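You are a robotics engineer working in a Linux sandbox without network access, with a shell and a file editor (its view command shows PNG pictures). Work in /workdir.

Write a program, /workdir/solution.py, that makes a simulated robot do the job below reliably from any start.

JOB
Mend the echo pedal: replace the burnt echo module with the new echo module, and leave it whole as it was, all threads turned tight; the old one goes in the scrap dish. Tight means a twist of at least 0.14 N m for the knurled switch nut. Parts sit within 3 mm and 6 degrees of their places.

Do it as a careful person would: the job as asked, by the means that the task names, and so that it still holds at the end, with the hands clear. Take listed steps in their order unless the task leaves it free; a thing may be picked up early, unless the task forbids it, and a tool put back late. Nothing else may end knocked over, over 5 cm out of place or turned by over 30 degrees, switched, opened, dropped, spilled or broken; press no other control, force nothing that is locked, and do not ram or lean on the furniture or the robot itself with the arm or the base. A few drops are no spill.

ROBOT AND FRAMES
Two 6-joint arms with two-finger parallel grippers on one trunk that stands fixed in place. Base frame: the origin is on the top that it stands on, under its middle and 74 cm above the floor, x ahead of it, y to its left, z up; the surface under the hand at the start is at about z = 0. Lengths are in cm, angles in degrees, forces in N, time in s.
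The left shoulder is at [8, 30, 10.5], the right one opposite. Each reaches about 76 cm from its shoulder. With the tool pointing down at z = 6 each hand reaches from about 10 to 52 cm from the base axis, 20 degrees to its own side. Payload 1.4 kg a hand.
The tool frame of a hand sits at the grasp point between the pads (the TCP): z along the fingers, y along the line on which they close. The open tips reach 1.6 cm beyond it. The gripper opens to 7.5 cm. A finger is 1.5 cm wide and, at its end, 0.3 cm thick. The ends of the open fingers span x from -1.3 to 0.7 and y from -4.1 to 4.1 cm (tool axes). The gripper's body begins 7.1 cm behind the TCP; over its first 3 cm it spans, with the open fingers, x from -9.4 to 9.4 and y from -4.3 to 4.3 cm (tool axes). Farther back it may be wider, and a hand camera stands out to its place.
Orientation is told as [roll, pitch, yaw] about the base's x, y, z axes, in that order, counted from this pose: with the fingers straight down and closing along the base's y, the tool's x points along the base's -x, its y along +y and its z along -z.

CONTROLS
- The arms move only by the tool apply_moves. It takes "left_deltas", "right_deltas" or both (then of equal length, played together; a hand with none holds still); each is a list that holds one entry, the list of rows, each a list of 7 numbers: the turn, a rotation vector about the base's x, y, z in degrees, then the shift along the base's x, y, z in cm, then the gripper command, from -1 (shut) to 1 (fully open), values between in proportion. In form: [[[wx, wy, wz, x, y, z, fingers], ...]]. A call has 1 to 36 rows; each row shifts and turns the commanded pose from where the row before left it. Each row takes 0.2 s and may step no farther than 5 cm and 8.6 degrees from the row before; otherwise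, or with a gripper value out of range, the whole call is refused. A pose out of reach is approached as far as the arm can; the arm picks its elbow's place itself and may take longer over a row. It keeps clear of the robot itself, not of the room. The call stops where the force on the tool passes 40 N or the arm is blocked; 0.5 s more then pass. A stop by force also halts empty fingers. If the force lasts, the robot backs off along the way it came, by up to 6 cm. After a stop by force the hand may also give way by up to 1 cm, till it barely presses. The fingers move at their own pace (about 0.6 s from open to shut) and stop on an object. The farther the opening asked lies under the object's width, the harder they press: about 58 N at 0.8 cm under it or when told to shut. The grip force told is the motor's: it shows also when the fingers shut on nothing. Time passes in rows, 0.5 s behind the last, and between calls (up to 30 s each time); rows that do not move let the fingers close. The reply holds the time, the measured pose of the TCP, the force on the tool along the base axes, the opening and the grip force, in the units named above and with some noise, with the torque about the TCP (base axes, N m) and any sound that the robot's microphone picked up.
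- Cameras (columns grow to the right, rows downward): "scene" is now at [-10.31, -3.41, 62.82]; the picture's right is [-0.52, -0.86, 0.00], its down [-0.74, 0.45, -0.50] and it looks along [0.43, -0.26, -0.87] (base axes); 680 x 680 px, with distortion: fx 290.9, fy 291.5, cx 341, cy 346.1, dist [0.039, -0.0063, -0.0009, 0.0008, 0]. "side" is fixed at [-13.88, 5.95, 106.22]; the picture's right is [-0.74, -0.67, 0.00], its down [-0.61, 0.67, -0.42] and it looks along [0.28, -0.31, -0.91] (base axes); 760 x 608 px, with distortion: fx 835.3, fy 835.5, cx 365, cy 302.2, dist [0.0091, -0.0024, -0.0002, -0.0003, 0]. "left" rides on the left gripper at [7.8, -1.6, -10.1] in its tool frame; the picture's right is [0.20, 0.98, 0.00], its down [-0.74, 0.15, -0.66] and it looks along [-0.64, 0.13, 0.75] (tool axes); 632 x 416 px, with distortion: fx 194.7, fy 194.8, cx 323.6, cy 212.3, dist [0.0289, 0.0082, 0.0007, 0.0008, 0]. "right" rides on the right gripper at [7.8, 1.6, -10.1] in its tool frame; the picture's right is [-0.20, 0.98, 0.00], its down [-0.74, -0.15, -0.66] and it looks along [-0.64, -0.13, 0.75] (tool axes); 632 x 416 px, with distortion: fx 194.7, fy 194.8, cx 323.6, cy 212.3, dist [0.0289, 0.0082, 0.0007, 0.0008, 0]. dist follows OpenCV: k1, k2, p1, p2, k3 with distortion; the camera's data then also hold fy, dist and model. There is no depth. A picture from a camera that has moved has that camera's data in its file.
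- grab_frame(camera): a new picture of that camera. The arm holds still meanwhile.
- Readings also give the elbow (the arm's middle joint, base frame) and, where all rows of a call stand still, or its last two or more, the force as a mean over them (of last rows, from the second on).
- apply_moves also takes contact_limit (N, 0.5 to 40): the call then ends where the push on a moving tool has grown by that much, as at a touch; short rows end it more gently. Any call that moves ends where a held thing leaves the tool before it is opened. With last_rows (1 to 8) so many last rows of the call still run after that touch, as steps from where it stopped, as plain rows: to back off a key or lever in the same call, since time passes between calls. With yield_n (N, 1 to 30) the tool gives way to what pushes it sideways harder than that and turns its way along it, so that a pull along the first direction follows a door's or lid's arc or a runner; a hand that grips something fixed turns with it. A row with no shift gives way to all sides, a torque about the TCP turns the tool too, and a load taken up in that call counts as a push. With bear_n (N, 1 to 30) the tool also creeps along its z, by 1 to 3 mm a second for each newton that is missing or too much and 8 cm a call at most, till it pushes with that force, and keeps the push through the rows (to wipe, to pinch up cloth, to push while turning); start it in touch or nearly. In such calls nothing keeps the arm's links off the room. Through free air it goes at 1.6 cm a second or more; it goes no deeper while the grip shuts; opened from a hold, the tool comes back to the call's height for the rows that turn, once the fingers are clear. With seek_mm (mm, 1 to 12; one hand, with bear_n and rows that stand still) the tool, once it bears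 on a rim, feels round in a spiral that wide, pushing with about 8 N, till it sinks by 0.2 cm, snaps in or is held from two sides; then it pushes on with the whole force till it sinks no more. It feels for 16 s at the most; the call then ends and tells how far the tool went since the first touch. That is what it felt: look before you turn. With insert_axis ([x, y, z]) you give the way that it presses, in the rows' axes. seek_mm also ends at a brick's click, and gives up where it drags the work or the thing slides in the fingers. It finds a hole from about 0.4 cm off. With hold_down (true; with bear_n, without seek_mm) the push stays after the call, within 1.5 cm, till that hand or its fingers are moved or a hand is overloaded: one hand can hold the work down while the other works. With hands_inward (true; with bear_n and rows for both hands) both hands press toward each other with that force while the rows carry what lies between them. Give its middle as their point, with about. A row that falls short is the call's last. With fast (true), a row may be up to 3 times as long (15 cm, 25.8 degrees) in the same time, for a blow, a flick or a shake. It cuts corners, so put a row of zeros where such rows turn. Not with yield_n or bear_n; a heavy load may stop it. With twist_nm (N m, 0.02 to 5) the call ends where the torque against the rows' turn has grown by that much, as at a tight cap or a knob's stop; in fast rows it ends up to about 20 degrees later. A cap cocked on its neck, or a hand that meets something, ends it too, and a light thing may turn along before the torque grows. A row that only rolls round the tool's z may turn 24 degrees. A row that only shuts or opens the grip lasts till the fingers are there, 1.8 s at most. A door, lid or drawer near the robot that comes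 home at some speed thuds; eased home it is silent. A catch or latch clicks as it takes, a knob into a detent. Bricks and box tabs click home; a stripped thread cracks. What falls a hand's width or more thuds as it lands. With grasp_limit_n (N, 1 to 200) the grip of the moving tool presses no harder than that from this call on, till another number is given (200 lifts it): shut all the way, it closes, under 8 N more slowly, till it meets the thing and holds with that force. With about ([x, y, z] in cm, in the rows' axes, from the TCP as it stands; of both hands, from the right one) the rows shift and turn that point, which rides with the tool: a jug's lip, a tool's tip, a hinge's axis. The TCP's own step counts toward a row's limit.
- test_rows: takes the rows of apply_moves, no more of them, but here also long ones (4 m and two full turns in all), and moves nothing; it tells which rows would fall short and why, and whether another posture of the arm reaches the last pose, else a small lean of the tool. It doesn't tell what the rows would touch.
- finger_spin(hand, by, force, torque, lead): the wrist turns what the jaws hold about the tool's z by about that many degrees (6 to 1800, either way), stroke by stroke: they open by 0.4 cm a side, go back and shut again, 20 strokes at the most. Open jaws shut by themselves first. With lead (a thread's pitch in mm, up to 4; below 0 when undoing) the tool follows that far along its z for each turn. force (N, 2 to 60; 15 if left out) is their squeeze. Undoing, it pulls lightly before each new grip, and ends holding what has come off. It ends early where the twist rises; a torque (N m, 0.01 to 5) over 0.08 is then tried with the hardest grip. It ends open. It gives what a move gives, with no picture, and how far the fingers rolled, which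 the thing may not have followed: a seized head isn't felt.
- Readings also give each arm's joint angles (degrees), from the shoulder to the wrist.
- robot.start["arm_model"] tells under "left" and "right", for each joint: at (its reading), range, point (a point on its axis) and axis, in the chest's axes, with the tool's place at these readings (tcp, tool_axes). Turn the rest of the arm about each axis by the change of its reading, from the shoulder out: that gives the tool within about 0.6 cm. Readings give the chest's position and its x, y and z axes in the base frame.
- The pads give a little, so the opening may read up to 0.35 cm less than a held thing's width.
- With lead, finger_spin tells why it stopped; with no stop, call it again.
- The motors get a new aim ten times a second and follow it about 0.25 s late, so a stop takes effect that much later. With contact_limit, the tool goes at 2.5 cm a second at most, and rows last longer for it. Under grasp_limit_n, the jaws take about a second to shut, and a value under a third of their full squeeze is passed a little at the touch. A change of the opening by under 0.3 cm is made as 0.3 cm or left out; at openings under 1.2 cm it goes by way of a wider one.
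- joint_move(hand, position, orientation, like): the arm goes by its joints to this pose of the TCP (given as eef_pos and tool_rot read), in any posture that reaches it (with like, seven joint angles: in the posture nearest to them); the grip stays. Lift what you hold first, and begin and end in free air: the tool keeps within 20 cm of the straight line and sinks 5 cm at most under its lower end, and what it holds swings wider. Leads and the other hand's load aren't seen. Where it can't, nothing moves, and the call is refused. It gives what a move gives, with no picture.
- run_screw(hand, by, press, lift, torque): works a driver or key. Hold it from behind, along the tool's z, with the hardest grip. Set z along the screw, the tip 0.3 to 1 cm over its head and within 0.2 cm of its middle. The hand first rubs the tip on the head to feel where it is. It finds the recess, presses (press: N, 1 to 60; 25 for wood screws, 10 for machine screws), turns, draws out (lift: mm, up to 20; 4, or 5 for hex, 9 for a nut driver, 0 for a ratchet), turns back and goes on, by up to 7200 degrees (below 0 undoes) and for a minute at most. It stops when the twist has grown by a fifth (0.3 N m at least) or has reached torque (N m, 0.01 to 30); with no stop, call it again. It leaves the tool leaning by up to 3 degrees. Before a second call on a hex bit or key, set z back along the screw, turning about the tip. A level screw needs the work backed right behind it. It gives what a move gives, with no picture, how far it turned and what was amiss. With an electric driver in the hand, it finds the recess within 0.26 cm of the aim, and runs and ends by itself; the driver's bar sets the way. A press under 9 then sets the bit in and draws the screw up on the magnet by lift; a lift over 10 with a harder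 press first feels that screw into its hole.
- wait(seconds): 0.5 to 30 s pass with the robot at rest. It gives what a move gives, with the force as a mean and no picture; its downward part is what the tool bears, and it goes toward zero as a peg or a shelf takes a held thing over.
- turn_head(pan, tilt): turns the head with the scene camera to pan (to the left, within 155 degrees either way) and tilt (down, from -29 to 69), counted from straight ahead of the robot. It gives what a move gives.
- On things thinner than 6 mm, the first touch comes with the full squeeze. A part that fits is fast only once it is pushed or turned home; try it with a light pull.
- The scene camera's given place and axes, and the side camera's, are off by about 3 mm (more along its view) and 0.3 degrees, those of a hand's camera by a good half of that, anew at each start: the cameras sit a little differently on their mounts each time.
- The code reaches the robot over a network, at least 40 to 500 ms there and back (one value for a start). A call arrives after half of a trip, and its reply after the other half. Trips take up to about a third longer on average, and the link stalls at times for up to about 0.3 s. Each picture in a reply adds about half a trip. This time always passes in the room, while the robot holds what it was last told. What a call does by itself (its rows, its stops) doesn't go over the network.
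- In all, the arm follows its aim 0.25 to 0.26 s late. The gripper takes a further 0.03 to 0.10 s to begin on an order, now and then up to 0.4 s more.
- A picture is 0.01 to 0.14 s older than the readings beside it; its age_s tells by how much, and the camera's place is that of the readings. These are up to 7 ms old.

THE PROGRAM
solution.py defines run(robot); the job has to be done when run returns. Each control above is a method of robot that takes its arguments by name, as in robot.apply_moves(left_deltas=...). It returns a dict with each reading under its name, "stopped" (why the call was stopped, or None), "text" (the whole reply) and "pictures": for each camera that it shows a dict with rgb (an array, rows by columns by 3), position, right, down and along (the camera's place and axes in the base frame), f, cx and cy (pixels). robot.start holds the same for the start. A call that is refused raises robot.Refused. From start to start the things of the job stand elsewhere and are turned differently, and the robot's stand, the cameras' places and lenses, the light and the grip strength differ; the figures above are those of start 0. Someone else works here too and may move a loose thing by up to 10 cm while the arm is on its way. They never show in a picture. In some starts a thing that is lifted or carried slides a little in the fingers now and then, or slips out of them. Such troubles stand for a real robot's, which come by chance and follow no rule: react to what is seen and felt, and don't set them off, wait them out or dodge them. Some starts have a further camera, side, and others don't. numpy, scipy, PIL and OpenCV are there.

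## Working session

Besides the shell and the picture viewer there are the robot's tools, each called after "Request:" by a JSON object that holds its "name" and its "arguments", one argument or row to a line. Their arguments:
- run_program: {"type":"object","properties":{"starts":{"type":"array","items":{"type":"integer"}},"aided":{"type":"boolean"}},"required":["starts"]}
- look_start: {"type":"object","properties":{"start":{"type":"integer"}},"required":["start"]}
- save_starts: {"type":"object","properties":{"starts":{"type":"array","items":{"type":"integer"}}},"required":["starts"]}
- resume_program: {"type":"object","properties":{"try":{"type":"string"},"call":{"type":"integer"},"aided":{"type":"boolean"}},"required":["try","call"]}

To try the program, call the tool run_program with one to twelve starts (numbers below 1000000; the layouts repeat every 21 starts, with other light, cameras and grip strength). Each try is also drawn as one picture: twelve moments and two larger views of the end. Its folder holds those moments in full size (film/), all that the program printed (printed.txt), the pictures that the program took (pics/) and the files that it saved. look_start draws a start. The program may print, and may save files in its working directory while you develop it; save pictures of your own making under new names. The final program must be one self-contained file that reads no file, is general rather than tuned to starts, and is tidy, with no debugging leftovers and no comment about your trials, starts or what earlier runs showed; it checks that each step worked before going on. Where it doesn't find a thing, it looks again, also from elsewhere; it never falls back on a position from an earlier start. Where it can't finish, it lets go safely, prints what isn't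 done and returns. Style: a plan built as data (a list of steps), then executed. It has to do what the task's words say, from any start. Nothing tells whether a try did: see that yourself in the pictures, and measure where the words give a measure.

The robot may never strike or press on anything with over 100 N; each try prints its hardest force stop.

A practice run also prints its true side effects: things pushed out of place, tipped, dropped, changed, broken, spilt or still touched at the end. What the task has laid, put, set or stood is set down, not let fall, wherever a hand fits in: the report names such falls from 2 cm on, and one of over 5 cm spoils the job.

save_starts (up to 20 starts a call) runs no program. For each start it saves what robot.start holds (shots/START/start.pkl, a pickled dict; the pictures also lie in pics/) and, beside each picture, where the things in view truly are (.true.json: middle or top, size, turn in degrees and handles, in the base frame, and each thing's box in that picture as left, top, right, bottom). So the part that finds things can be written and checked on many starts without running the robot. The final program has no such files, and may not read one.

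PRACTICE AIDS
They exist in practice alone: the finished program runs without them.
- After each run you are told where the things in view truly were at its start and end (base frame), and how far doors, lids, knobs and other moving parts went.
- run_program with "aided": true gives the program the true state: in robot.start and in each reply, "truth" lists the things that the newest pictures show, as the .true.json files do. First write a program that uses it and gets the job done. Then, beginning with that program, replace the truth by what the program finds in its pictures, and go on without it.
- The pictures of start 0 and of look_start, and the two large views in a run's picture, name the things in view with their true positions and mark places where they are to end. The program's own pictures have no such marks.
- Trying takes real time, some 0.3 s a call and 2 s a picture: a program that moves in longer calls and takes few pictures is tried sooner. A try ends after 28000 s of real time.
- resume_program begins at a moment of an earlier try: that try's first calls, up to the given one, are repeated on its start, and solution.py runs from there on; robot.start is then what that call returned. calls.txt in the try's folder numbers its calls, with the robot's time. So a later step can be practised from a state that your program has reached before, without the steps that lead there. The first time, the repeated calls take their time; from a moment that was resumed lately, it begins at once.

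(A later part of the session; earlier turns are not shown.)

```bash
cd /workdir; cat src/f_bench.py src/d_things.py
```

```text
from e_rig import *

# ---------------------------------------------------------------- the bench: looking, finding and free room

CELL, GRID_CORNER = 0.25, np.array([1.0, -62.0])
GRID = stack(*np.meshgrid(np.arange(180), np.arange(496), indexing="ij")) * CELL + GRID_CORNER
CLUTTER_HEIGHT = 5.0
LOOSE_SPREAD = spread_of(0.5, 0.5, 0.02, 0.3, 0.3, 8.0)
GRIP_SPREAD = spread_of(0.1, 0.03, 0.03, 0.5, 1.0, 1.0)
LEEWAYS = dict(pedal=((0.02, 0.02, 0.1), (0.3, 0.3, 2.0), (1.5, 1.5, 8.0)),
               loose=((0.02, 0.02, 0, 0, 0, 0.5), (1.0, 1.0, 0, 0, 0, 10.0)),
               held=((0.03, 0.03, 0.02, 0.3, 0.3, 0.3), (0.25, 0.25, 0.25, 5.0, 5.0, 3.0)))
FAIR_MATCH, GOOD_MATCH = 0.48, 0.74
SEAT_SPREAD = spread_of(0.04, 0.04, 0.3, 0.3, 0.3, 0.3)
LIFT_SPREAD = spread_of(0.6, 0.6, 0.15, 1.0, 0.7, 2.5)
JOSTLE_SPREAD = spread_of(0.25, 0.25, 1.5)
FIXED_CAMERA_SPREAD = spread_of(1.0, 1.0, 0.5, 0.5, 0.5, 6.0)


def cells(points):
    index = np.round((points[..., :2] - GRID_CORNER) / CELL).astype(int)
    return tuple(np.moveaxis(np.clip(index, 0, np.array(GRID.shape[:2]) - 1), -1, 0))


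def distances(mask):
    """For each cell, the distance (cm) to the nearest one of the mask."""
    return np.minimum(cv2.distanceTransform((~mask).astype(np.uint8), cv2.DIST_L2, 5), 400) * CELL


class Sight:
    """A picture, with the arms as they stood in it."""

    def __init__(self, rig, name, picture=None):
        self.view = View(picture or rig.call("grab_frame", camera=name)["pictures"][name])
        self.hand = next((hand for hand in rig.hands if hand.side == name), None)
        others = [hand for hand in rig.hands if hand is not self.hand]
        self.arms = Balls(np.vstack([hand.link.beads(hand.tool, hand.width) for hand in others]))
        if self.hand:
            self.hand.arrive(self.view.told @ inv(self.hand.told_mount))
            self.hand.fit_mount(self.view)
            self.fingers = [(solid, inv(self.hand.mount), 0.12) for solid in gripper(self.hand.width)]

    @property
    def camera(self):
        return self.hand.tool @ self.hand.mount if self.hand else self.view.told


class Bench:
    def __init__(self, rig):
        self.rig, self.belief, self.parts = rig, rig.belief, make_parts()
        self.pedal, self.leaflet = Pedal(self.parts), Leaflet()
        self.spares, self.scrap = Dish("spares dish", (-0.37, 0.55, 0.22)), Dish("scrap dish", (0.37, 0.29, 0.2))
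        self.dishes = [self.spares, self.scrap]
        self.fixtures = blocks_of([Prism(circle(5.5), 0, 4), Prism(circle(3.6), 0, 14)])
        for hand in rig.hands:
            foot = hand.link.base[:2]
            self.fixtures += blocks_of([Prism(circle(4.2, foot), 0, 8), Prism(rounded(7.4, 20.5, at=foot), 0, 1.5)])
        self.attended, self.charted = None, []
        self.chart()

    # what stands where

    def frame_of(self, thing):
        if thing is self.pedal:
            return None if thing.frame is None else flat(*np.insert(self.belief.mean[PEDAL], 2, 0))
        if thing.hand:
            return thing.hand.tool @ thing.frame
        if thing.seated and self.pedal.frame is not None:
            return raised(self.frame_of(self.pedal) @ thing.seat, thing.lift)
        return None if thing.seated else thing.frame

    def obstacles(self, without=()):
        """The frame and the blocks of each thing that stands on the table."""
        things = [self.leaflet, self.pedal, *self.dishes] + [part for part in self.parts.values() if not part.hand]
        known = [(self.frame_of(thing), thing.blocks) for thing in things if thing not in without]
        return [(np.eye(4), self.fixtures)] + [entry for entry in known if entry[0] is not None]

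    def room(self, beads, without=()):
        """Each sphere's distance, up to 4 cm, from the table and all that is on it."""
        points, radii = beads[..., :3].reshape(-1, 3), beads[..., 3].ravel()
        over_clutter = np.hypot(self.from_clutter[cells(points)], np.maximum(points[:, 2] - CLUTTER_HEIGHT, 0))
        room = np.minimum(np.minimum(points[:, 2], over_clutter) - radii, 4.0)
        for frame, blocks in self.obstacles(without):
            local, corners = carry(inv(frame), points), np.vstack([block.corners for block in blocks])
            outside = np.maximum(corners.min(0) - local, local - corners.max(0)).max(1)
            near = np.flatnonzero(outside - radii < room)
            for block in blocks if len(near) else ():
                room[near] = np.minimum(room[near], block.distance(local[near]) - radii[near])
        return room.reshape(beads.shape[:-1])

    def floors(self, thing):
        """The heights at which a thing may have come to lie: on the table, or a small one on the cover."""
        cover = self.parts["cover"]
        if thing.size[0] > cover.size[1] or cover.hand or self.frame_of(cover) is None:
            return [0.0]
        return [0.0, self.frame_of(cover)[2, 3] + cover.size[2]]

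    def support(self, thing, frame):
        """The height of what a thing stands on that seems to be at a frame."""
        floor = min(self.floors(thing), key=lambda floor: abs(floor - frame[2, 3]))
        in_dish = isinstance(thing, Part) and any(dish.holds(frame) for dish in self.dishes)
        return floor or DISH_FLOOR * in_dish

    # looking

    def blockers(self, sight, thing=None, grow=0.0):
        """What may hide a thing in a sight."""
        back, own = inv(sight.camera), [thing]
        own += [part for part in self.parts.values() if part.seated and thing is self.pedal]
        found = [(sight.arms, back, 0.3 + grow)]
        found += [(block, back @ frame, grow) for frame, blocks in self.obstacles(own) for block in blocks]
        for held in [part for part in self.parts.values() if part.hand and part is not thing]:
            found += [(block, back @ self.frame_of(held), 0.1) for block in held.blocks]
        return found + (sight.fingers if sight.hand else [])

    def survey_map(self, sight, height, thing=None, grow=0.0):
        """The table's cells as a sight shows them at a height: tints against the wood's, and which are seen."""
        points = carry(inv(sight.camera), stack(*np.moveaxis(GRID, -1, 0), height))
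        pixels = sight.view.project(points)
        coarse = points[::2, ::2]
        seen = unhidden(coarse.reshape(-1, 3), self.blockers(sight, thing, grow)).reshape(coarse.shape[:2])
        seen = seen.repeat(2, 0).repeat(2, 1) & sight.view.inside(pixels) & (points[..., 2] > 0.4 * norm(points, -1))
        tints = sight.view.tints(pixels)[..., :2]
        wood = seen & (norm(tints - WOOD, -1) < 0.25) & (GRID[..., 0] < 30)
        return tints - (np.median(tints[wood], 0) if wood.sum() > 200 else WOOD), seen

    def chart(self, *sights):
        """Maps what these and the earlier sights of a fixed camera show of bare table and of other people's things."""
        self.wood, known = np.zeros((2,) + GRID.shape[:2], bool)
        self.charted += sights
        for sight in self.charted:
            tints, seen = self.survey_map(sight, 0.0, grow=0.8)
            self.wood |= seen & (norm(cv2.GaussianBlur(tints, (0, 0), 1.0), -1) < 0.13)
            known |= seen
        clutter = cv2.morphologyEx((known & ~self.wood).astype(np.uint8), cv2.MORPH_OPEN, np.ones((7, 7), np.uint8))
        self.from_clutter = distances(clutter.astype(bool) & (GRID[..., 0] > 12))

    def likenesses(self, sight, thing, floor):
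        """Fits of a thing's edges wherever a sight shows a patch of its colour and size at a height."""
        tints, seen = self.survey_map(sight, floor + 0.8 * thing.size[2], thing)
        mask = seen & (norm(tints - thing.tint[:2], -1) < thing.tint[2])
        if floor:
            on_cover = carry(inv(self.frame_of(self.parts["cover"])), stack(*np.moveaxis(GRID, -1, 0), 0))
            mask &= np.all(np.abs(on_cover[..., :2]) < self.parts["cover"].size[:2] / 2 + 1.5, -1)
        patches = cv2.morphologyEx(mask.astype(np.uint8), cv2.MORPH_CLOSE, np.ones((3, 3), np.uint8))
        count, labels = cv2.connectedComponents(patches)
        shares = np.bincount(labels.ravel(), minlength=count)[1:] * CELL ** 2 / thing.size[:2].prod()
        back, blockers, fits = inv(sight.camera), self.blockers(sight, thing), []
        spread = FIXED_CAMERA_SPREAD + (spread_of(0, 0, 0.5, 2, 2, 0) if sight.hand else 0)
        for label in [k + 1 for k in np.argsort(np.abs(np.log(shares)))[:4] if 0.3 < shares[k] < 3.5]:
            (x, y), (length, width), yaw = cv2.minAreaRect(GRID[labels == label].astype(np.float32))
            yaws = yaw + 90 * (width > length) + np.arange(0, 360, 90 if np.ptp(thing.size[:2]) < 3 else 180)
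            yaws = [yaw for yaw in yaws if thing.heading is None or abs(wrap(yaw - thing.heading)) <= 90]
            for yaw in yaws[:1] if thing.round else yaws:
                frame = back @ flat(x, y, self.support(thing, flat(x, y, floor)), yaw)
                fits.append(search(sight.view, thing.shape, frame, 0.7 + 0.12 * thing.size[0],
                                   0 if thing.round else 20, spread, blockers, 2))
        top = stack(*np.meshgrid(*[np.linspace(-0.4, 0.4, 7)] * 2), 0).reshape(-1, 3) * thing.size
        return [fit for fit in fits if fit.match > 0.65 and self.in_view(fit, thing) > 0.55
                and mask[cells(carry(sight.camera @ fit.frame, top))].mean() > 0.3
                and not self.taken(sight.camera @ fit.frame, thing)]

    def spot(self, sight, thing):
        """Looks all over a sight for a thing. A dish near a part is placed by the same sight."""
        fits = [fit for floor in self.floors(thing) for fit in self.likenesses(sight, thing, floor)]
        log("spot", thing.name, [(f.match, f.seen, (sight.camera @ f.frame)[:3, 3]) for f in fits])  # dev
        if fits:
            frame = sight.camera @ max(fits, key=lambda fit: fit.match * fit.seen).frame
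            for dish in self.dishes:
                if isinstance(thing, Part) and dish.holds(frame, -3.0):
                    self.spot(sight, dish)
            self.put(thing, frame)

    def spot_on_seat(self, sight, part):
        """Tells whether a near sight shows a lost part on its seat."""
        pedal = self.frame_of(self.pedal)
        if sight.hand and pedal is not None and norm(gap(pedal @ part.seat, sight.camera)[:3]) < 22:
            self.reseat(part, True)
            if not (self.see(sight, self.pedal) and self.gauge(sight, part, GOOD_MATCH - 0.1)):
                self.reseat(part, False)
        return part.seated

    def taken(self, frame, thing):
        """Tells whether another thing of about its size is known to stand where a thing seems to be."""
        others = [self.frame_of(other) for other in [self.pedal, *self.parts.values()]
                  if other is not thing and not other.hand and not other.seated
                  and 0.4 < other.size[0] / thing.size[0] < 2.5]
        return any(other is not None and norm(other[:2, 3] - frame[:2, 3]) < 1.6 for other in others)

    def spot_leaflet(self, sight):
        self.leaflet.frame = None
        back, blockers = inv(sight.camera), self.blockers(sight, self.leaflet)
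        fits = [search(sight.view, self.leaflet.shape, back @ flat(42, y, 0, -90), (6, 8), 20,
                       FIXED_CAMERA_SPREAD, blockers) for y in range(-40, 41, 10)]
        fit = max(fits, key=lambda fit: fit.match * np.sqrt(fit.seen))
        log("leaflet", fit.match, fit.seen, (sight.camera @ fit.frame)[:3, 3])  # dev
        if fit.match > 0.55:
            self.put(self.leaflet, sight.camera @ fit.frame)
        return fit.match > 0.55

    @staticmethod
    def in_view(fit, thing):
        return fit.seen / max(visible_edges(thing.shape, fit.frame)[2].sum(), 1)

    def put(self, thing, frame):
        thing.frame, thing.heading = flat(*frame[:2, 3], self.support(thing, frame), yaw_of(frame)), yaw_of(frame)
        if thing is self.pedal:
            self.belief.mean[PEDAL] = *frame[:2, 3], yaw_of(frame)
            self.belief.recast(PEDAL, 0, spread_of(0.6, 0.6, 2.0))

    def slopes_of(self, thing):
        """How a thing's frame steps, in its own axes, with each entry of the belief."""
        frame, slopes = self.frame_of(thing), np.zeros((6, STATES))
        if thing is self.pedal or thing.seated:
            slopes[:2, PEDAL] = np.c_[frame[:2, :2].T, [0, 0 if thing is self.pedal else np.radians(thing.seat[0, 3])]]
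            slopes[5, PEDAL] = 0, 0, 1
            return slopes
        slopes[:, PART] = np.eye(6)
        return slopes + thing.hand.slopes(frame) if thing.hand else slopes

    def attend(self, part, spread):
        """Makes a loose part the one whose place the belief holds."""
        self.attended = part
        self.belief.recast(PART, 0, spread)

    def see(self, sight, thing):
        """Seeks the pedal or the attended part in a hand's picture, ever farther from where it is expected, and
        learns from that where it and the hands are; tells whether it was found."""
        frame, slots = self.frame_of(thing), PEDAL if thing is self.pedal else PART
        slopes = self.slopes_of(thing) - sight.hand.slopes(frame)
        expected, blockers, best, merit = inv(sight.camera) @ frame, self.blockers(sight, thing), None, FAIR_MATCH
        for level, sigmas in enumerate(LEEWAYS["pedal" if thing is self.pedal else "held" if thing.hand else "loose"]):
            cov = self.belief.cov.copy()
            cov[slots, slots] += spread_of(*np.minimum(sigmas, 0.5 if thing.round and thing.hand else 99))
            spread = slopes @ cov @ slopes.T + FLOOR_SPREAD
            fit = locate(sight.view, thing.shape, expected, spread, blockers, not thing.round)
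            step = own_gap(fit.frame, expected)
            surprise = step @ np.linalg.solve(spread, step)
            log("measure", sight.hand.side, thing.name, fit.match, int(fit.seen), surprise, step, np.sqrt(np.diag(spread)))  # dev
            trace(sight, thing, fit, blockers)  # dev
            if fit.match - 0.07 * level > merit and fit.seen > 5 * thing.size[0] and surprise < 45:
                best, merit = (cov, spread, step, fit.information / 3), fit.match - 0.07 * level
            if merit > GOOD_MATCH:
                break
        if best:
            self.belief.cov = best[0]
            self.belief.learn(slopes, *best[1:])
            if self.attended:
                self.attended.frame = self.attended.frame @ nudge(np.eye(4), self.belief.mean[PART])
            self.belief.mean[PART] = 0
            if thing.pointed:
                thing.frame = thing.frame @ flat(yaw=self.askew(sight, thing))
        return bool(best)

    def askew(self, sight, part):
        """By how much a part's pointer is turned from where it is thought to point."""
        return pointer_yaw(sight.view, inv(sight.camera) @ self.frame_of(part)) if part.pointed else 0.0

    def gauge(self, sight, part, least_match=FAIR_MATCH):
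        """Measures how high a part stands on its seat; tells whether it is there."""
        seat = inv(sight.camera) @ self.frame_of(self.pedal) @ part.seat
        fit = max((fit_edges(sight.view, part.shape, seat @ flat(z=lift), SEAT_SPREAD, self.blockers(sight, part),
                             (3, 2, 2)) for lift in np.arange(0, part.entry, 0.25)), key=lambda fit: fit.match)
        log("gauge", part.name, fit.match, fit.seen, own_gap(fit.frame, seat), "was", part.lift)  # dev
        trace(sight, part, fit, self.blockers(sight, part))  # dev
        if fit.match > least_match:
            self.reseat(part, True, max(own_gap(fit.frame, seat)[2], 0.0))
        return fit.match > least_match

    def stays_down(self, sight, part, rise):
        """Tells whether the pedal has stayed on the table, rather than risen or tipped with a lifted part."""
        frame, x = inv(sight.camera) @ self.frame_of(self.pedal), part.seat[0, 3]
        heel = -8.0 if x > -1 else 8.0
        tipped = flat(heel) @ pose(rotation=turn((0, np.degrees(rise / (heel - x)), 0))) @ flat(-heel)
        fit = max((locate(sight.view, self.pedal.shape, frame @ way, LIFT_SPREAD, self.blockers(sight, self.pedal), True)
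                   for way in (np.eye(4), tipped, flat(z=rise))), key=lambda fit: fit.match)
        log("pedal lift", rise, fit.match, carry(inv(frame) @ fit.frame, (x, 0, 0)))  # dev
        return carry(inv(frame) @ fit.frame, (x, 0, 0))[2] < rise / 2 if fit.match > FAIR_MATCH else rise > 1.5

    # changes

    def jostle(self):
        """Notes that a push or pull may have shifted the pedal."""
        self.belief.cov[PEDAL, PEDAL] += JOSTLE_SPREAD

    def attach(self, part, hand, grasp):
        """Notes that the fingers have shut on a part, which centres it and lays it along the pads."""
        frame = self.frame_of(part)
        axes = np.kron(np.eye(2), turn((0, 0, yaw_of(grasp) - 180)))
        kept = axes @ np.diag([1, 0, 1, 0, 1, len(part.spans) > 4]) @ axes.T
        self.belief.recast(PART, kept @ (self.slopes_of(part) - hand.slopes(frame)), axes @ GRIP_SPREAD @ axes.T)
        part.frame = inv(grasp) @ nudge(np.eye(4), kept @ own_gap(inv(hand.tool) @ frame, inv(grasp)))
        part.hand, hand.part, self.attended = hand, part, part
        self.reseat(part, False)

    def detach(self, part, seated=False):
        frame = self.frame_of(part)
        self.put(part, frame)
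        part.hand.part, part.hand, self.attended = None, None, None
        self.reseat(part, seated, max(frame[2, 3] - part.seat[2, 3], 0.0))

    def lose(self, thing):
        """Notes that a thing's place is no longer known."""
        if self.frame_of(thing) is not None:
            thing.heading = yaw_of(self.frame_of(thing))
        if thing.hand:
            self.detach(thing)
        elif thing.seated:
            self.reseat(thing, False)
        thing.frame, self.attended = None, None if thing is self.attended else self.attended

    def doubt(self, part):
        """Lets a loose part be sought anew."""
        if not part.seated:
            self.lose(part)

    def reseat(self, part, seated, lift=0.0):
        part.seated, part.lift, part.fitted = seated, lift, part.fitted and seated
        self.pedal.assemble()
from c_vis import *

# ---------------------------------------------------------------- the things of the job

KNOB_X, SOCKET_X, SWITCH_X = (-6.21, -3.01, 0.2), 3.1, 6.3
BOARD_Z, COVER_Z, DISH_FLOOR = 1.2, 3.7, 0.4
WOOD = np.array([0.16, -0.36])


def posts():
    """The shafts and the switch's neck, which stand out of the cover."""
    return ([Prism(circle(0.29, (x, 0)), 3.54, 4.71, (0.4, 0, 0.2)) for x in KNOB_X]
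            + [Prism(circle(0.57, (SWITCH_X, 0)), 3.46, 4.48, (0.2, 0, 0.3)),
               Prism(circle(0.44, (SWITCH_X, 0)), 4.48, 5.28, (0.4, 0, 0.3))])


def board():
    """The base plate with its circuit board."""
    pieces = [Prism(rounded(15.8, 5.55), 0, 0.72, (0.4, 0, 0), 0.25),
              Prism(rounded(15.04, 4.81), 0.72, BOARD_Z, (0.7, 0, 0), 0.25),
              Prism(rounded(1.72, 1.72, at=(SWITCH_X, 0)), BOARD_Z, 3.46, (0.7, 1, 1)),
              Prism(rounded(2.68, 3.85, at=(SOCKET_X, 0)), BOARD_Z, 1.74, (0.4, 0.7, 0))]
    for x in KNOB_X:
        pieces += [Prism(circle(0.77, (x, 0)), BOARD_Z, 3.54, (1, 0, 0)),
                   Prism(circle(0.31, (x + 1.21, 1.65)), BOARD_Z, 2.21, (0.3, 0, 0.5))]
        pieces += [Mark([(x + side, -2.1, 1.43), (x + side, -1.3, 1.43)]) for side in (-0.71, 0.71)]
    return pieces


def cover_shape(x, z):
    holes = [loop(circle(0.385, (x + at, 0)), z + 3.1, 0.5) for at in KNOB_X]
    holes.append(loop(circle(0.653, (x + SWITCH_X, 0)), z + 3.1, 0.5))
    return [Prism(rounded(16, 5.81, 0.45, (x, 0)), z, z + 3.1, (1, 0 if z else 0.7, 0.7), 0.25)] + holes


def knob_shape(x, z):
    return [Prism(circle(0.84, (x, 0)), z, z + 1.5)]


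def pointer_yaw(view, frame):
    """By how much a knob's dark pointer is turned from the y axis of its frame (camera axes); 0 if unseen."""
    def light(yaws, asides, radii):
        points = stack(*np.meshgrid(asides, radii, indexing="ij"), 1.59).reshape(-1, 3)
        pixels = view.project(carry(frame @ flat(yaw=yaws), points))
        return view.tints(pixels)[..., 2].reshape(len(yaws), len(asides), len(radii))

    yaws, asides, radii = np.arange(-180.0, 180.0, 2), np.linspace(-0.2, 0.2, 21), np.linspace(0.1, 0.62, 12)
    bands = light(yaws, [-0.18, 0, 0.18], radii[3:])
    dark = np.median(bands[:, [0, 2]].min(1) - bands[:, 1], 1)
    yaw = yaws[np.argmax(dark)]
    for _ in range(3):
        band = np.exp(light([yaw], asides, radii)[0])
        weights = np.maximum(0.25 * band.min(0) + 0.75 * band[[0, -1]].min(0) - band, 0) + 1e-9
        middles = np.r_[asides @ weights / weights.sum(0), 0]
        yaw -= np.degrees(np.linalg.lstsq(np.vstack([stack(1, radii), [0.6, 0]]), middles, rcond=None)[0][1])
    log("pointer", dark.max(), yaws[np.argmax(dark)], yaw - yaws[np.argmax(dark)])  # dev
    return float(wrap(yaw)) if dark.max() > 0.25 else 0.0


def nut_shape(x, z):
    return [Prism(circle(1.04, (x, 0)), z, z + 0.9, (0.6, 0.3, 0.3)), loop(circle(0.62, (x, 0)), z + 0.9, 0.6)]


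def module_shape(x, z):
    return [Prism(rounded(2.2, 3.4, at=(x, 0)), z, z + 1.8, (1, 0.3, 0.7))]


def dish_shape(x, z):
    return [Prism(rounded(11, 9, at=(x, 0)), z, z + 1.4, (1, 0.7, 1), 0.3)]


def leaflet_shape(x, z):
    corners = [(-21, -9.65, 0), (21, -9.65, 0), (21, 5.5, 26.5), (-21, 5.5, 26.5), (-21, -9.65, 0)]
    return [Mark(np.array(corners) + [x, 0, z], pitch=0.5)]


def blocks_of(shape):
    return [piece.block() for piece in shape if isinstance(piece, Prism)]


class Thing:
    """Something on the table. Its frame has its origin under its middle; tint is its colour against the
    table's, with the leeway for it; it looks the same after a turn by period; heading is its yaw, roughly."""

    def __init__(self, name, build, size, tint=None, period=180):
        self.name, self.shape, self.size = name, build(0, 0), np.array(size, float)
        self.tint, self.period, self.round = tint, period, size[0] == size[1]
        self.blocks = blocks_of(self.shape)
        self.frame, self.heading, self.seated, self.hand, self.pointed = None, None, False, None, False


class Dish(Thing):
    def __init__(self, name, tint):
        super().__init__(name, dish_shape, (11, 9, 1.4), tint)
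        self.heading = 0.0
        walls = [rounded(11, 0.4, at=(0, 4.3 * side)) for side in (1, -1)]
        walls += [rounded(0.4, 9, at=(5.3 * side, 0)) for side in (1, -1)]
        self.blocks = blocks_of([Prism(wall, 0, 1.4) for wall in walls] + [Prism(rounded(11, 9), 0, DISH_FLOOR)])

    def holds(self, frame, margin=0.0):
        if frame is None or self.frame is None:
            return False
        return bool(np.all(np.abs(carry(inv(self.frame), frame[:3, 3])[:2]) < self.size[:2] / 2 - margin))


class Leaflet(Thing):
    def __init__(self):
        super().__init__("leaflet", leaflet_shape, (42, 19.3, 26.5))
        self.blocks = [Block(pose((0, -0.9, 12.25), turn((-29.8, 0, 0))), (21.0, 2.0, 15.3))]


class Part(Thing):
    """A part of the pedal. It is seated, held (its frame is then in the tool's axes) or lies loose.
    seat: its x and z in the pedal; clear: the lift that takes it off its seat; pinch: the height of the
    fingertips over its foot; spans: its widths for the evenly spaced turns of the hand that take it."""

    def __init__(self, name, build, size, tint, period, seat, clear, pinch, spans):
        super().__init__(name, build, size, tint, period)
        self.build, self.seat = build, flat(seat[0], 0, seat[1])
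        self.clear, self.entry, self.pinch, self.spans = clear, min(clear, 1.85), pinch, np.array(spans)
        self.wide, self.pointed = size[0] > 4, build is knob_shape
        self.seated, self.lift, self.fitted = True, 0.0, False
        x, y = (np.linspace(-1, 1, 1 + int(np.ceil(s / 1.6))) * (s / 2 - 0.4) for s in self.size[:2])
        self.beads = stack(*np.meshgrid(x, y, [0.4, self.size[2] - 0.4]), 0.4).reshape(-1, 4)


class Pedal(Thing):
    """The base with the parts that are seated on it."""

    def __init__(self, parts):
        super().__init__("pedal", cover_shape, (16, 5.8, COVER_Z), period=360)
        self.parts, self.posts, self.board = parts, posts(), board()
        self.assemble()

    def assemble(self):
        shut = self.parts["cover"].seated
        self.tint = self.parts["cover"].tint if shut else (-0.65, 0.08, 0.42)
        self.shape = self.posts + (self.board[:1] if shut else self.board)
        self.blocks = blocks_of(self.shape)
        self.shape = self.posts if shut else self.shape
        for part in self.parts.values():
            if part.seated and not (shut and part.seat[2, 3] == BOARD_Z):
                self.shape = self.shape + part.build(part.seat[0, 3], part.seat[2, 3] + part.lift)


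def make_parts():
    parts = [Part(f"knob {k + 1}", knob_shape, (1.7, 1.7, 1.55), (-0.15, 0.19, 0.13), 360, (x, 3.8), 0.95, 0.3,
                  [1.7] * 360) for k, x in enumerate(KNOB_X)]
    parts.append(Part("nut", nut_shape, (2.15, 2.15, 0.9), (-0.15, 0.28, 0.2), 0, (SWITCH_X, COVER_Z), 1.6, 0.22,
                      [2.15] * 360))
    parts.append(Part("cover", cover_shape, (16, 5.8, 3.1), (-0.73, 0.35, 0.38), 360, (0, 0.6), 4.7, 1.3,
                      [5.8] * 2))
    for name, tint in (("burnt module", (0.0, 0.2, 0.2)), ("new module", (0.35, -0.15, 0.3))):
        parts.append(Part(name, module_shape, (2.2, 3.4, 1.8), tint, 180, (SOCKET_X, BOARD_Z), 0.6, 0.92,
                          [3.4, 2.2] * 2))
    parts[-1].seated = False
    return {part.name: part for part in parts}
```

```bash
cd /workdir; cat src/e_rig.py src/b_arm.py src/a_geo.py
```

```text
from d_things import *

# ---------------------------------------------------------------- the robot and what is known of its errors

PLAY = 0.3
PEDAL, PART, STATES = slice(26, 29), slice(29, 35), 35
FLOOR_SPREAD = spread_of(0.02, 0.02, 0.02, 0.12, 0.12, 0.12)


class Belief:
    """A Kalman estimate: for each arm six steady joint errors, six from play and the tool's length,
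    then the pedal's x, y and yaw, then a step of the part that is being handled, in its own axes."""

    def __init__(self):
        self.mean = np.zeros(STATES)
        self.cov = spread_of(*([1.8] * 6 + [PLAY] * 6 + [0.25]) * 2, *[1.0] * 9)
        self.mean[[12, 25]] = -0.25

    def drift(self, slots, travel):
        """Joints that travel lose their play's state, and their steady errors wander a little."""
        keep = np.ones(STATES)
        keep[slots[6:12]] = np.exp(-travel / 6)
        self.mean *= keep
        self.cov *= np.outer(keep, keep)
        self.cov[slots[:12], slots[:12]] += np.r_[0.0008 * travel, PLAY ** 2 * (1 - keep[slots[6:12]] ** 2)]

    def recast(self, slots, slopes, spread):
        """Lets the errors of some entries follow from all by slopes, with a spread of their own on top."""
        change = np.eye(STATES)
        change[slots] = slopes
        self.cov = change @ self.cov @ change.T
        self.cov[slots, slots] += spread

    def learn(self, slopes, spread, step, information):
        cross = self.cov @ slopes.T
        self.mean += cross @ np.linalg.solve(spread, step)
        self.cov -= cross @ information @ np.linalg.solve(np.eye(6) + spread @ information, cross.T)
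        self.cov = (self.cov + self.cov.T) / 2


class Hand:
    """read: the tool's pose by the motors; sent: where they aim; command: the same without the lead that sag and
    friction take up; tool: where it is thought to be; snags: poses at which the present step has gone wrong."""

    def __init__(self, rig, side, first_slot, start):
        self.rig, self.side, self.slots = rig, side, np.arange(first_slot, first_slot + 13)
        chest = pose(start["chest position"], np.array(start["chest axes"], float).T)
        self.link = Linkage(start["arm_model"][side], chest)
        self.read, self.part, self.duty, self.snags = None, None, None, []
        self.note(start)
        self.command, self.sent, self.opening = self.read, pose(self.read[:3, 3], DOWN), self.width
        self.told_mount = inv(self.read) @ View(start["pictures"][side]).told
        self.mount, self.mounts = self.told_mount, []

    def note(self, reply):
        angles = Rotation.from_euler("xyz", reply[self.side + "_tool_rot"], degrees=True)
        self.arrive(pose(reply[self.side + "_eef_pos"], angles.as_matrix() @ DOWN))
        self.width = reply[self.side + "_width"]
        self.force = np.array(reply.get(self.side + "_mean force", reply[self.side + "_force"]))
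        self.moment = np.array(reply[self.side + "_moment"])

    def arrive(self, read):
        if self.read is not None:
            self.rig.belief.drift(self.slots, np.maximum(np.abs(self.link.angles_to(read, self.read)) - 0.1, 0))
        self.read = read

    def true(self, read):
        errors = self.rig.belief.mean[self.slots]
        return self.link.bend(read, errors[:6] + errors[6:12]) @ pose((0, 0, errors[12]))

    def aim(self, tool):
        errors = self.rig.belief.mean[self.slots]
        return self.link.bend(tool @ pose((0, 0, -errors[12])), -errors[:6] - errors[6:12])

    @property
    def tool(self):
        return self.true(self.read)

    def slopes(self, frame):
        """How a frame that rides on the tool steps, in its own axes, with each entry of the belief."""
        tool, out = self.tool, np.zeros((6, STATES))
        jacobian = self.link.jacobian(tool)
        steps = np.column_stack([jacobian, jacobian, np.r_[tool[:3, 2], 0, 0, 0]])
        steps[:3] += np.cross(np.radians(steps[3:].T), frame[:3, 3] - tool[:3, 3]).T
        out[:, self.slots] = np.kron(np.eye(2), frame[:3, :3].T) @ steps
        return out

    def beads(self, tools=None, width=None):
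        """The arm and what it holds as spheres."""
        tools = self.tool if tools is None else tools
        beads = self.link.beads(tools, self.width if width is None else width)
        return np.concatenate([beads, placed(tools @ self.part.frame, self.part.beads)], -2) if self.part else beads

    def fit_mount(self, view):
        """Finds the camera's place on the hand from the outline of the empty, open fingers."""
        if self.part is None and self.opening > 2.4 and self.width > self.opening - 0.2 and len(self.mounts) < 7:
            fit = fit_edges(view, finger_lines(self.width), inv(self.mount), spread_of(0.3, 0.3, 0.3, 0.1, 0.1, 0.1),
                            reaches=(8, 6, 4, 3, 2, 2), expected=inv(self.told_mount))
            log("mount", self.side, fit.match, gap(inv(fit.frame), self.told_mount))  # dev
            if fit.match > 0.75:
                self.mounts.append(gap(inv(fit.frame), self.told_mount))
                self.mount = nudge(self.told_mount, np.median(self.mounts, 0))

    def follow(self, aims, **limits):
        """Leads the command through poses, mostly one row each; tells if "twist" or "reach" ended that early."""
        lead, rows, sent = self.link.angles_to(self.sent, self.command), [], [self.sent]
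        for aim in self.link.bend(np.array(aims), lead):
            step = gap(aim, sent[-1])
            count = 1 + int(max(norm(step[:3]) / 4.5, norm(step[3:]) / 8.4))
            rows += [[*map(float, step[[3, 4, 5, 0, 1, 2]] / count), float(min(self.opening / 3.75 - 1, 1))]] * count
            sent += list(nudge(sent[-1], np.outer(np.arange(1, count + 1) / count, step)))
        for first in range(0, len(rows), 36):
            reply = self.rig.call("apply_moves", **{self.side + "_deltas": [rows[first:first + 36]]}, **limits)
            if reply["stopped"] and limits and "torque" in reply["stopped"]:
                return "twist"
            if reply["stopped"]:
                raise Trouble(f"the {self.side} hand was {reply['stopped']}")
            short = re.search(r"out of reach.*?row (\d+).*?short by ([\d.]+) cm and ([\d.]+)", reply["text"])
            last = min(first + (int(short[1]) if short else 36), len(rows))
            back = gap(sent[last - 1], sent[last])
            lack = float(short[2]) + float(short[3]) / 3 if short else 0.0
            self.sent = nudge(sent[last], back * min(lack / (norm(back[:3]) + norm(back[3:]) / 3 + 0.01), 1))
            self.command = self.link.bend(self.sent, -lead)
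            if short:
                return "reach"
        return None

    def expect_at(self, goal, tolerance):
        self.command, left = self.read, gap(goal, self.tool)
        if norm(left[:3]) > tolerance or norm(left[3:]) > 5 + 4 * tolerance:
            raise NoWay(f"the {self.side} hand did not get to its goal")

    def glide(self, goals, pace=2.5):
        """Moves through free air along straight lines to true poses, at pace cm a row."""
        corners = np.array([self.link.coordinates(tool) for tool in [self.true(self.command), *goals]])
        points = []
        for a, b in zip(corners, corners[1:]):
            count = int(np.ceil(max(norm(b[:3] - a[:3]) / pace, (norm(b[3:5] - a[3:5]) + abs(b[5] - a[5])) / 7.5)))
            points += list(np.linspace(a, b, count + 1)[1:])
        if points:
            self.follow(self.aim(tool_at(points)))
        self.expect_at(goals[-1], 3.0)

    def settle(self, goal, tolerance=0.05, rounds=4):
        """Works off what is left between the tool and a goal in free air."""
        for _ in range(rounds):
            step = gap(self.aim(goal), self.read)
            if norm(step[:3]) < tolerance and norm(step[3:]) < 14 * tolerance + 0.2:
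                break
            self.shift(0.85 * step, int(max(norm(step[:3]) / 1.0, norm(step[3:]) / 5)) + 1)
            self.command = self.read
        log("settled", self.side, gap(goal, self.tool), "lag", self.link.angles_to(self.sent, self.read))  # dev
        self.expect_at(goal, 1.0)

    def shift(self, step, rows=1):
        """Steps the command on, wherever the tool is; for moves in touch with something."""
        step = np.r_[step, np.zeros(6 - len(step))]
        self.follow(nudge(self.command, np.outer(np.arange(1, rows + 1) / rows, step)))

    def ease(self):
        """Brings the command back to the tool, so that it no longer presses."""
        for _ in range(3):
            lead = gap(self.read, self.command)
            if norm(lead[:3]) > 0.3 or norm(lead[3:]) > 2:
                angles = self.link.angles_to(self.command, self.read)
                shares = np.linspace(1, 0, int(max(norm(lead[:3]) / 1.0, norm(lead[3:]) / 3)) + 2)[1:]
                self.follow([self.link.bend(self.read, share * angles) for share in shares])
        self.command = self.read

    def press(self, force):
        """Leads the command on so that the tool, which is in touch, pushes down with a force."""
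        self.follow([self.link.lead_for(self.read, f) for f in [*np.arange(3, force, 2.5), force, force, force]])
        if self.force[2] < force / 2:
            raise Trouble(f"the {self.side} hand does not press as it should")

    def touch_down(self, depth):
        """Goes down by about depth until something bears the tool; tells whether anything did."""
        self.shift((0, 0, -depth - 0.3), 2 + int(depth / 0.2))
        for _ in range(8):
            log("touch", self.side, gap(self.read, self.command), self.force)  # dev
            if self.read[2, 3] - self.command[2, 3] > 0.4:
                return True
            self.shift((0, 0, -0.3), 2)
        return False

    def rise(self, height):
        self.ease()
        self.shift((0, 0, height), 1 + int(height / 0.6))
        self.command = self.read

    def grip(self, opening):
        self.opening = opening
        self.follow([self.command])


class Rig:
    def __init__(self, robot):
        self.robot, self.belief = robot, Belief()
        self.hands = [Hand(self, side, 13 * k, robot.start) for k, side in enumerate(("left", "right"))]
        self.heard = ""

    def other(self, hand):
        return self.hands[hand is self.hands[0]]

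    def call(self, control, **arguments):
        try:
            reply = getattr(self.robot, control)(**arguments)
        except self.robot.Refused as refusal:
            raise Trouble(f"{control} was refused: {refusal}") from refusal
        if "left_eef_pos" in reply:
            for hand in self.hands:
                hand.note(reply)
                if reply["stopped"]:
                    hand.command = hand.sent = hand.read
        self.heard += "".join(line for line in reply["text"].splitlines() if line.startswith("heard"))
        return reply
from a_geo import *

# ---------------------------------------------------------------- the arms

TIP = 1.6
FINGER_BEADS = ([(x, 0.12, 1.35, 0.27) for x in (0.45, -0.3)] + [(x, 0.2, 0.65, 0.33) for x in (0.38, -0.3, -0.95)]
                + [(x, 0.28, -0.25, 0.45) for x in (0.28, -0.65, -1.6)]
                + [(x, 0.38, -1.4, 0.65) for x in (0.1, -1.2, -2.4)]
                + [(-0.5, 0.6, -3.0, 1.1), (-0.9, 1.2, -4.7, 1.5), (-3.3, 0.6, -4.0, 1.3), (-5.6, 0.6, -5.4, 1.3)])
BODY_BEADS = ([(x, y, -7.6, 1.7) for x in (-7.8, -5.5, -3.2, -1.0) for y in (-2.7, 0, 2.7)]
              + [(-4.4, 0, z, 3.1) for z in (-10.5, -13.5, -16.5)])
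CAMERA_BEADS = [(7.8, -10.1, 2.0), (4.8, -11.2, 1.2), (2.0, -12.0, 1.2)]
LINK_BEADS = [("motor", "cross", 2, 3.5), ("wrist", "cross", 2, 4.0), ("elbow", "wrist", 6, 4.2),
              ("elbow", "shoulder", 4, 4.6)]
SLIM_BEADS = 22
HULL_TRIM = np.repeat([0.15, -0.45, 0.5, -0.45, 0.6, -0.4], [SLIM_BEADS, 6, 5, 15, 4, 10])
MAST_BEADS = [(0, 0, 2.4, 6.2)] + [(3.1 - 0.35 * z, 0, z, 2.7) for z in range(7, 40, 3)]
JOINT_STIFFNESS = np.array([80.0, 80.0, 80.0, 10.0, 10.0, 10.0])


class Linkage:
    """Closed-form postures of one arm, with the link lengths of the robot's own model."""

    def __init__(self, model, chest):
        used = [0, 1, 3, 4, 5, 6]
        points = carry(chest, np.array(model["point"])[used])
        axes = unit(np.array(model["axis"])[used] @ chest[:3, :3].T)
        tool = chest @ pose(model["tcp"], Rotation.from_matrix(np.array(model["tool_axes"]).T).as_matrix())
        cross = points[5] + axes[5] * dot(points[4] - points[5], axes[5])
        self.base = np.r_[points[0, :2], points[1, 2]]
        self.outward = np.sign(self.base[1])
        self.stand = np.array(MAST_BEADS + [(self.base[0] + 0.4, side * self.base[1] + y, 3.0, 4.0)
                                            for side in (1, -1) for y in (-7.6, -3.8, 0, 3.8, 7.6)])
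        self.lead = norm(points[1, :2] - points[0, :2])
        self.upper, self.fore, self.drop = norm(np.diff([*points[1:4], cross], axis=0), 1)
        self.cross = carry(inv(tool), cross)
        at = np.array(model["at"])[used]
        self.zero = np.zeros(6)
        self.zero[1:4] = at[1:4] - self.posture(tool)["q"][1:4]
        self.range = np.array(model["range"])[used]
        self.range[[0, 4]] -= np.array([np.mean(self.range[0]), 90.0])[:, None]

    def posture(self, tools):
        """Joint angles, joint places and the reach left over (cm) for tool poses of any batch shape."""
        x, z = tools[..., :3, 0], tools[..., :3, 2]
        cross = tools[..., :3, :3] @ self.cross + tools[..., :3, 3]
        out = unit((cross - self.base) * [1, 1, 0])
        side = np.cross(UP, out)
        down = unit(z - side * dot(z, side)[..., None])
        ahead = np.cross(down, side)
        shoulder, wrist = self.base + self.lead * out, cross - self.drop * down
        span = norm(wrist - shoulder, -1)
        a, b = self.upper, self.fore
        lean = np.arctan2(dot(wrist - shoulder, out), (wrist - shoulder)[..., 2])
        lean = lean - np.arccos(np.clip((a * a + span ** 2 - b * b) / (2 * a * span), -1, 1))
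        bend = np.arccos(np.clip((span ** 2 - a * a - b * b) / (2 * a * b), -1, 1))
        pitch = np.arctan2(dot(down, out), down[..., 2]) % (2 * np.pi) - lean - bend
        roll = np.arctan2(dot(np.cross(-ahead, x), z), dot(-ahead, x))
        q = np.degrees(np.stack([np.arctan2(out[..., 1], out[..., 0]), lean, bend, pitch,
                                 np.arcsin(np.clip(dot(z, side), -1, 1)), roll], -1)) + self.zero
        elbow = shoulder + a * (np.sin(lean)[..., None] * out + np.cos(lean)[..., None] * UP)
        hinges = [(self.base, UP), (shoulder, side), (elbow, side), (wrist, side), (cross, ahead), (cross, z)]
        return dict(q=q, shoulder=shoulder, elbow=elbow, wrist=wrist, cross=cross, motor=cross + 6.3 * ahead,
                    hinges=hinges, spare=a + b - span)

    def bend(self, tools, angles):
        """Where the tool goes when each joint turns by its angle."""
        for (point, axis), angle in reversed(list(zip(self.posture(tools)["hinges"], angles))):
            tools = pose(point, turn(axis * angle)) @ pose(-point) @ tools
        return tools

    def angles_to(self, goal, tool):
        """The turns of the joints that bend one pose into another."""
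        return self.posture(goal)["q"] - self.posture(tool)["q"]

    def jacobian(self, tool):
        """Tool step (as for nudge) per degree of each joint."""
        return np.column_stack([np.r_[np.radians(np.cross(axis, tool[:3, 3] - point)), axis]
                                for point, axis in self.posture(tool)["hinges"]])

    def lead_for(self, tools, force):
        """Where the command has to lie for the soft joints to press the tool down with a force."""
        levers = [np.cross(axis, tools[..., :3, 3] - point)[..., 2:] for point, axis in self.posture(tools)["hinges"]]
        return self.bend(tools, [np.degrees(-force * lever / 100 / k) for lever, k in zip(levers, JOINT_STIFFNESS)])

    def beads(self, tools, width):
        """The arm as spheres (x, y, z, radius), from the fingertips on."""
        joints = self.posture(tools)
        fingers = np.array([(x, sign * y, z, r) for x, y, z, r in FINGER_BEADS for sign in (1, -1)])
        fingers = fingers + np.multiply.outer(width / 2, np.sign(fingers) * [0, 1, 0, 0])
        camera = [(x, -0.205 * x * self.outward, z, r) for x, z, r in CAMERA_BEADS]
        beads = [placed(tools, fingers), placed(tools, np.array(BODY_BEADS + camera))]
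        for a, b, count, radius in LINK_BEADS:
            share = np.linspace(0, 1, count, endpoint=False)[:, None]
            places = joints[a][..., None, :] * (1 - share) + joints[b][..., None, :] * share
            beads.append(stack(*np.moveaxis(places, -1, 0), radius))
        return np.concatenate(beads, -2)

    def hull(self, tools, width):
        """The spheres by which the robot keeps its commands clear of itself."""
        return self.beads(tools, width) + np.outer(HULL_TRIM, [0, 0, 0, 1])

    def freedom(self, tools):
        """How far (about degrees) the arm is from the end of a joint or of its reach, and from the robot's body."""
        joints, hull = self.posture(tools), self.hull(tools, 3.0)
        ends = np.minimum(joints["q"] - self.range[:, 0], self.range[:, 1] - joints["q"])
        shoulder, upper = joints["shoulder"], joints["elbow"] - joints["shoulder"]
        own = [(shoulder, 5.3), (0.35 * shoulder + 0.65 * self.base - 4.3 * UP, 5.3)]
        own += [(shoulder + share * upper, 4.4) for share in (0.2, 0.4, 0.6)]
        own = np.stack([stack(*np.moveaxis(place, -1, 0), radius) for place, radius in own], -2)
        body = np.minimum(bead_gap(hull[..., 20:-10, :], own), bead_gap(hull[..., :-4, :], self.stand))
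        return np.minimum(np.minimum(ends.min(-1), 6 * joints["spare"] - 3), 6 * body)

    def coordinates(self, tool):
        """Place, lean and spin of the tool; blending these never turns the wrist through its stop."""
        axis = np.cross(-UP, tool[:3, 2])
        lean = unit(axis) * np.degrees(np.arctan2(norm(axis), -tool[2, 2]))
        heading = self.posture(tool)["q"][0]
        spin = heading + wrap(yaw_of(turn(-lean) @ tool[:3, :3] @ DOWN) - heading)
        return np.r_[tool[:3, 3], lean[:2], spin]


def tool_at(coordinates):
    x, y, z, a, b, spin = np.moveaxis(np.asarray(coordinates, float), -1, 0)
    return pose(stack(x, y, z), turn(stack(a, b, 0)) @ turn(stack(0, 0, spin)) @ DOWN)


def placed(frames, beads):
    return stack(*np.moveaxis(carry(frames, beads[..., :3]), -1, 0), beads[..., 3])


def bead_gap(a, b):
    """The least gap between two sets of spheres."""
    a, b = a.astype(np.float32), b.astype(np.float32)
    square = (dot(a[..., :3], a[..., :3])[..., :, None] + dot(b[..., :3], b[..., :3])[..., None, :]
              - 2 * a[..., :3] @ np.swapaxes(b[..., :3], -1, -2))
    return (np.sqrt(np.maximum(square, 0)) - a[..., :, None, 3] - b[..., None, :, 3]).min((-1, -2))
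import re
from contextlib import suppress

import cv2
import numpy as np
from scipy.spatial import ConvexHull
from scipy.spatial.transform import Rotation

# ---------------------------------------------------------------- poses (4 x 4, cm and degrees)

DOWN = np.diag([-1.0, 1.0, -1.0])
UP = np.array([0.0, 0.0, 1.0])


class Trouble(Exception):
    """A step did not work as meant."""


class NoWay(Trouble):
    """A hand cannot get through to where it should go."""


def norm(vector, axis=None):
    return np.linalg.norm(vector, axis=axis)


def unit(vector):
    return vector / np.maximum(np.linalg.norm(vector, axis=-1, keepdims=True), 1e-9)


def dot(a, b):
    return np.sum(a * b, axis=-1)


def stack(*columns):
    return np.stack(np.broadcast_arrays(*columns), -1).astype(float)


def wrap(angle, period=360.0):
    return (angle + period / 2) % period - period / 2


def turn(vector):
    vector = np.asarray(vector, float)
    return Rotation.from_rotvec(vector.reshape(-1, 3), degrees=True).as_matrix().reshape(vector.shape + (3,))


def turn_of(matrix):
    return Rotation.from_matrix(matrix[:3, :3]).as_rotvec(degrees=True)


def pose(position=(0, 0, 0), rotation=np.eye(3)):
    out = np.zeros(np.broadcast_shapes(np.shape(position)[:-1], rotation.shape[:-2]) + (4, 4))
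    out[..., :3, :3], out[..., :3, 3], out[..., 3, 3] = rotation, position, 1
    return out


def flat(x=0.0, y=0.0, z=0.0, yaw=0.0):
    return pose(stack(x, y, z), turn(stack(0, 0, yaw)))


def inv(frame):
    back = np.swapaxes(frame[..., :3, :3], -1, -2)
    return pose(-(back @ frame[..., :3, 3:])[..., 0], back)


def carry(frame, points):
    """Points of a frame in its parent's axes; a batch of frames gives a batch of point lists."""
    shift = frame[:3, 3] if frame.ndim == 2 else frame[..., None, :3, 3]
    return np.asarray(points, float) @ np.swapaxes(frame[..., :3, :3], -1, -2) + shift


def yaw_of(frame):
    return np.degrees(np.arctan2(frame[..., 1, 0], frame[..., 0, 0]))


def tilt_of(frame):
    return np.degrees(np.arccos(np.clip(frame[..., 2, 2], -1, 1)))


def raised(frame, height):
    return flat(z=height) @ frame


def nudge(frame, step):
    """Shifts a frame by step[:3] and turns it about its origin by step[3:], in its parent's axes."""
    return pose(frame[:3, 3] + step[..., :3], turn(step[..., 3:]) @ frame[:3, :3])


def gap(goal, frame):
    """The step that nudges frame onto goal."""
    return np.r_[goal[:3, 3] - frame[:3, 3], turn_of(goal[:3, :3] @ frame[:3, :3].T)]


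def own_gap(goal, frame):
    """The same step in the frame's own axes."""
    return gap(inv(frame) @ goal, np.eye(4))


def spread_of(*sigmas):
    return np.diag(np.square(sigmas))
```

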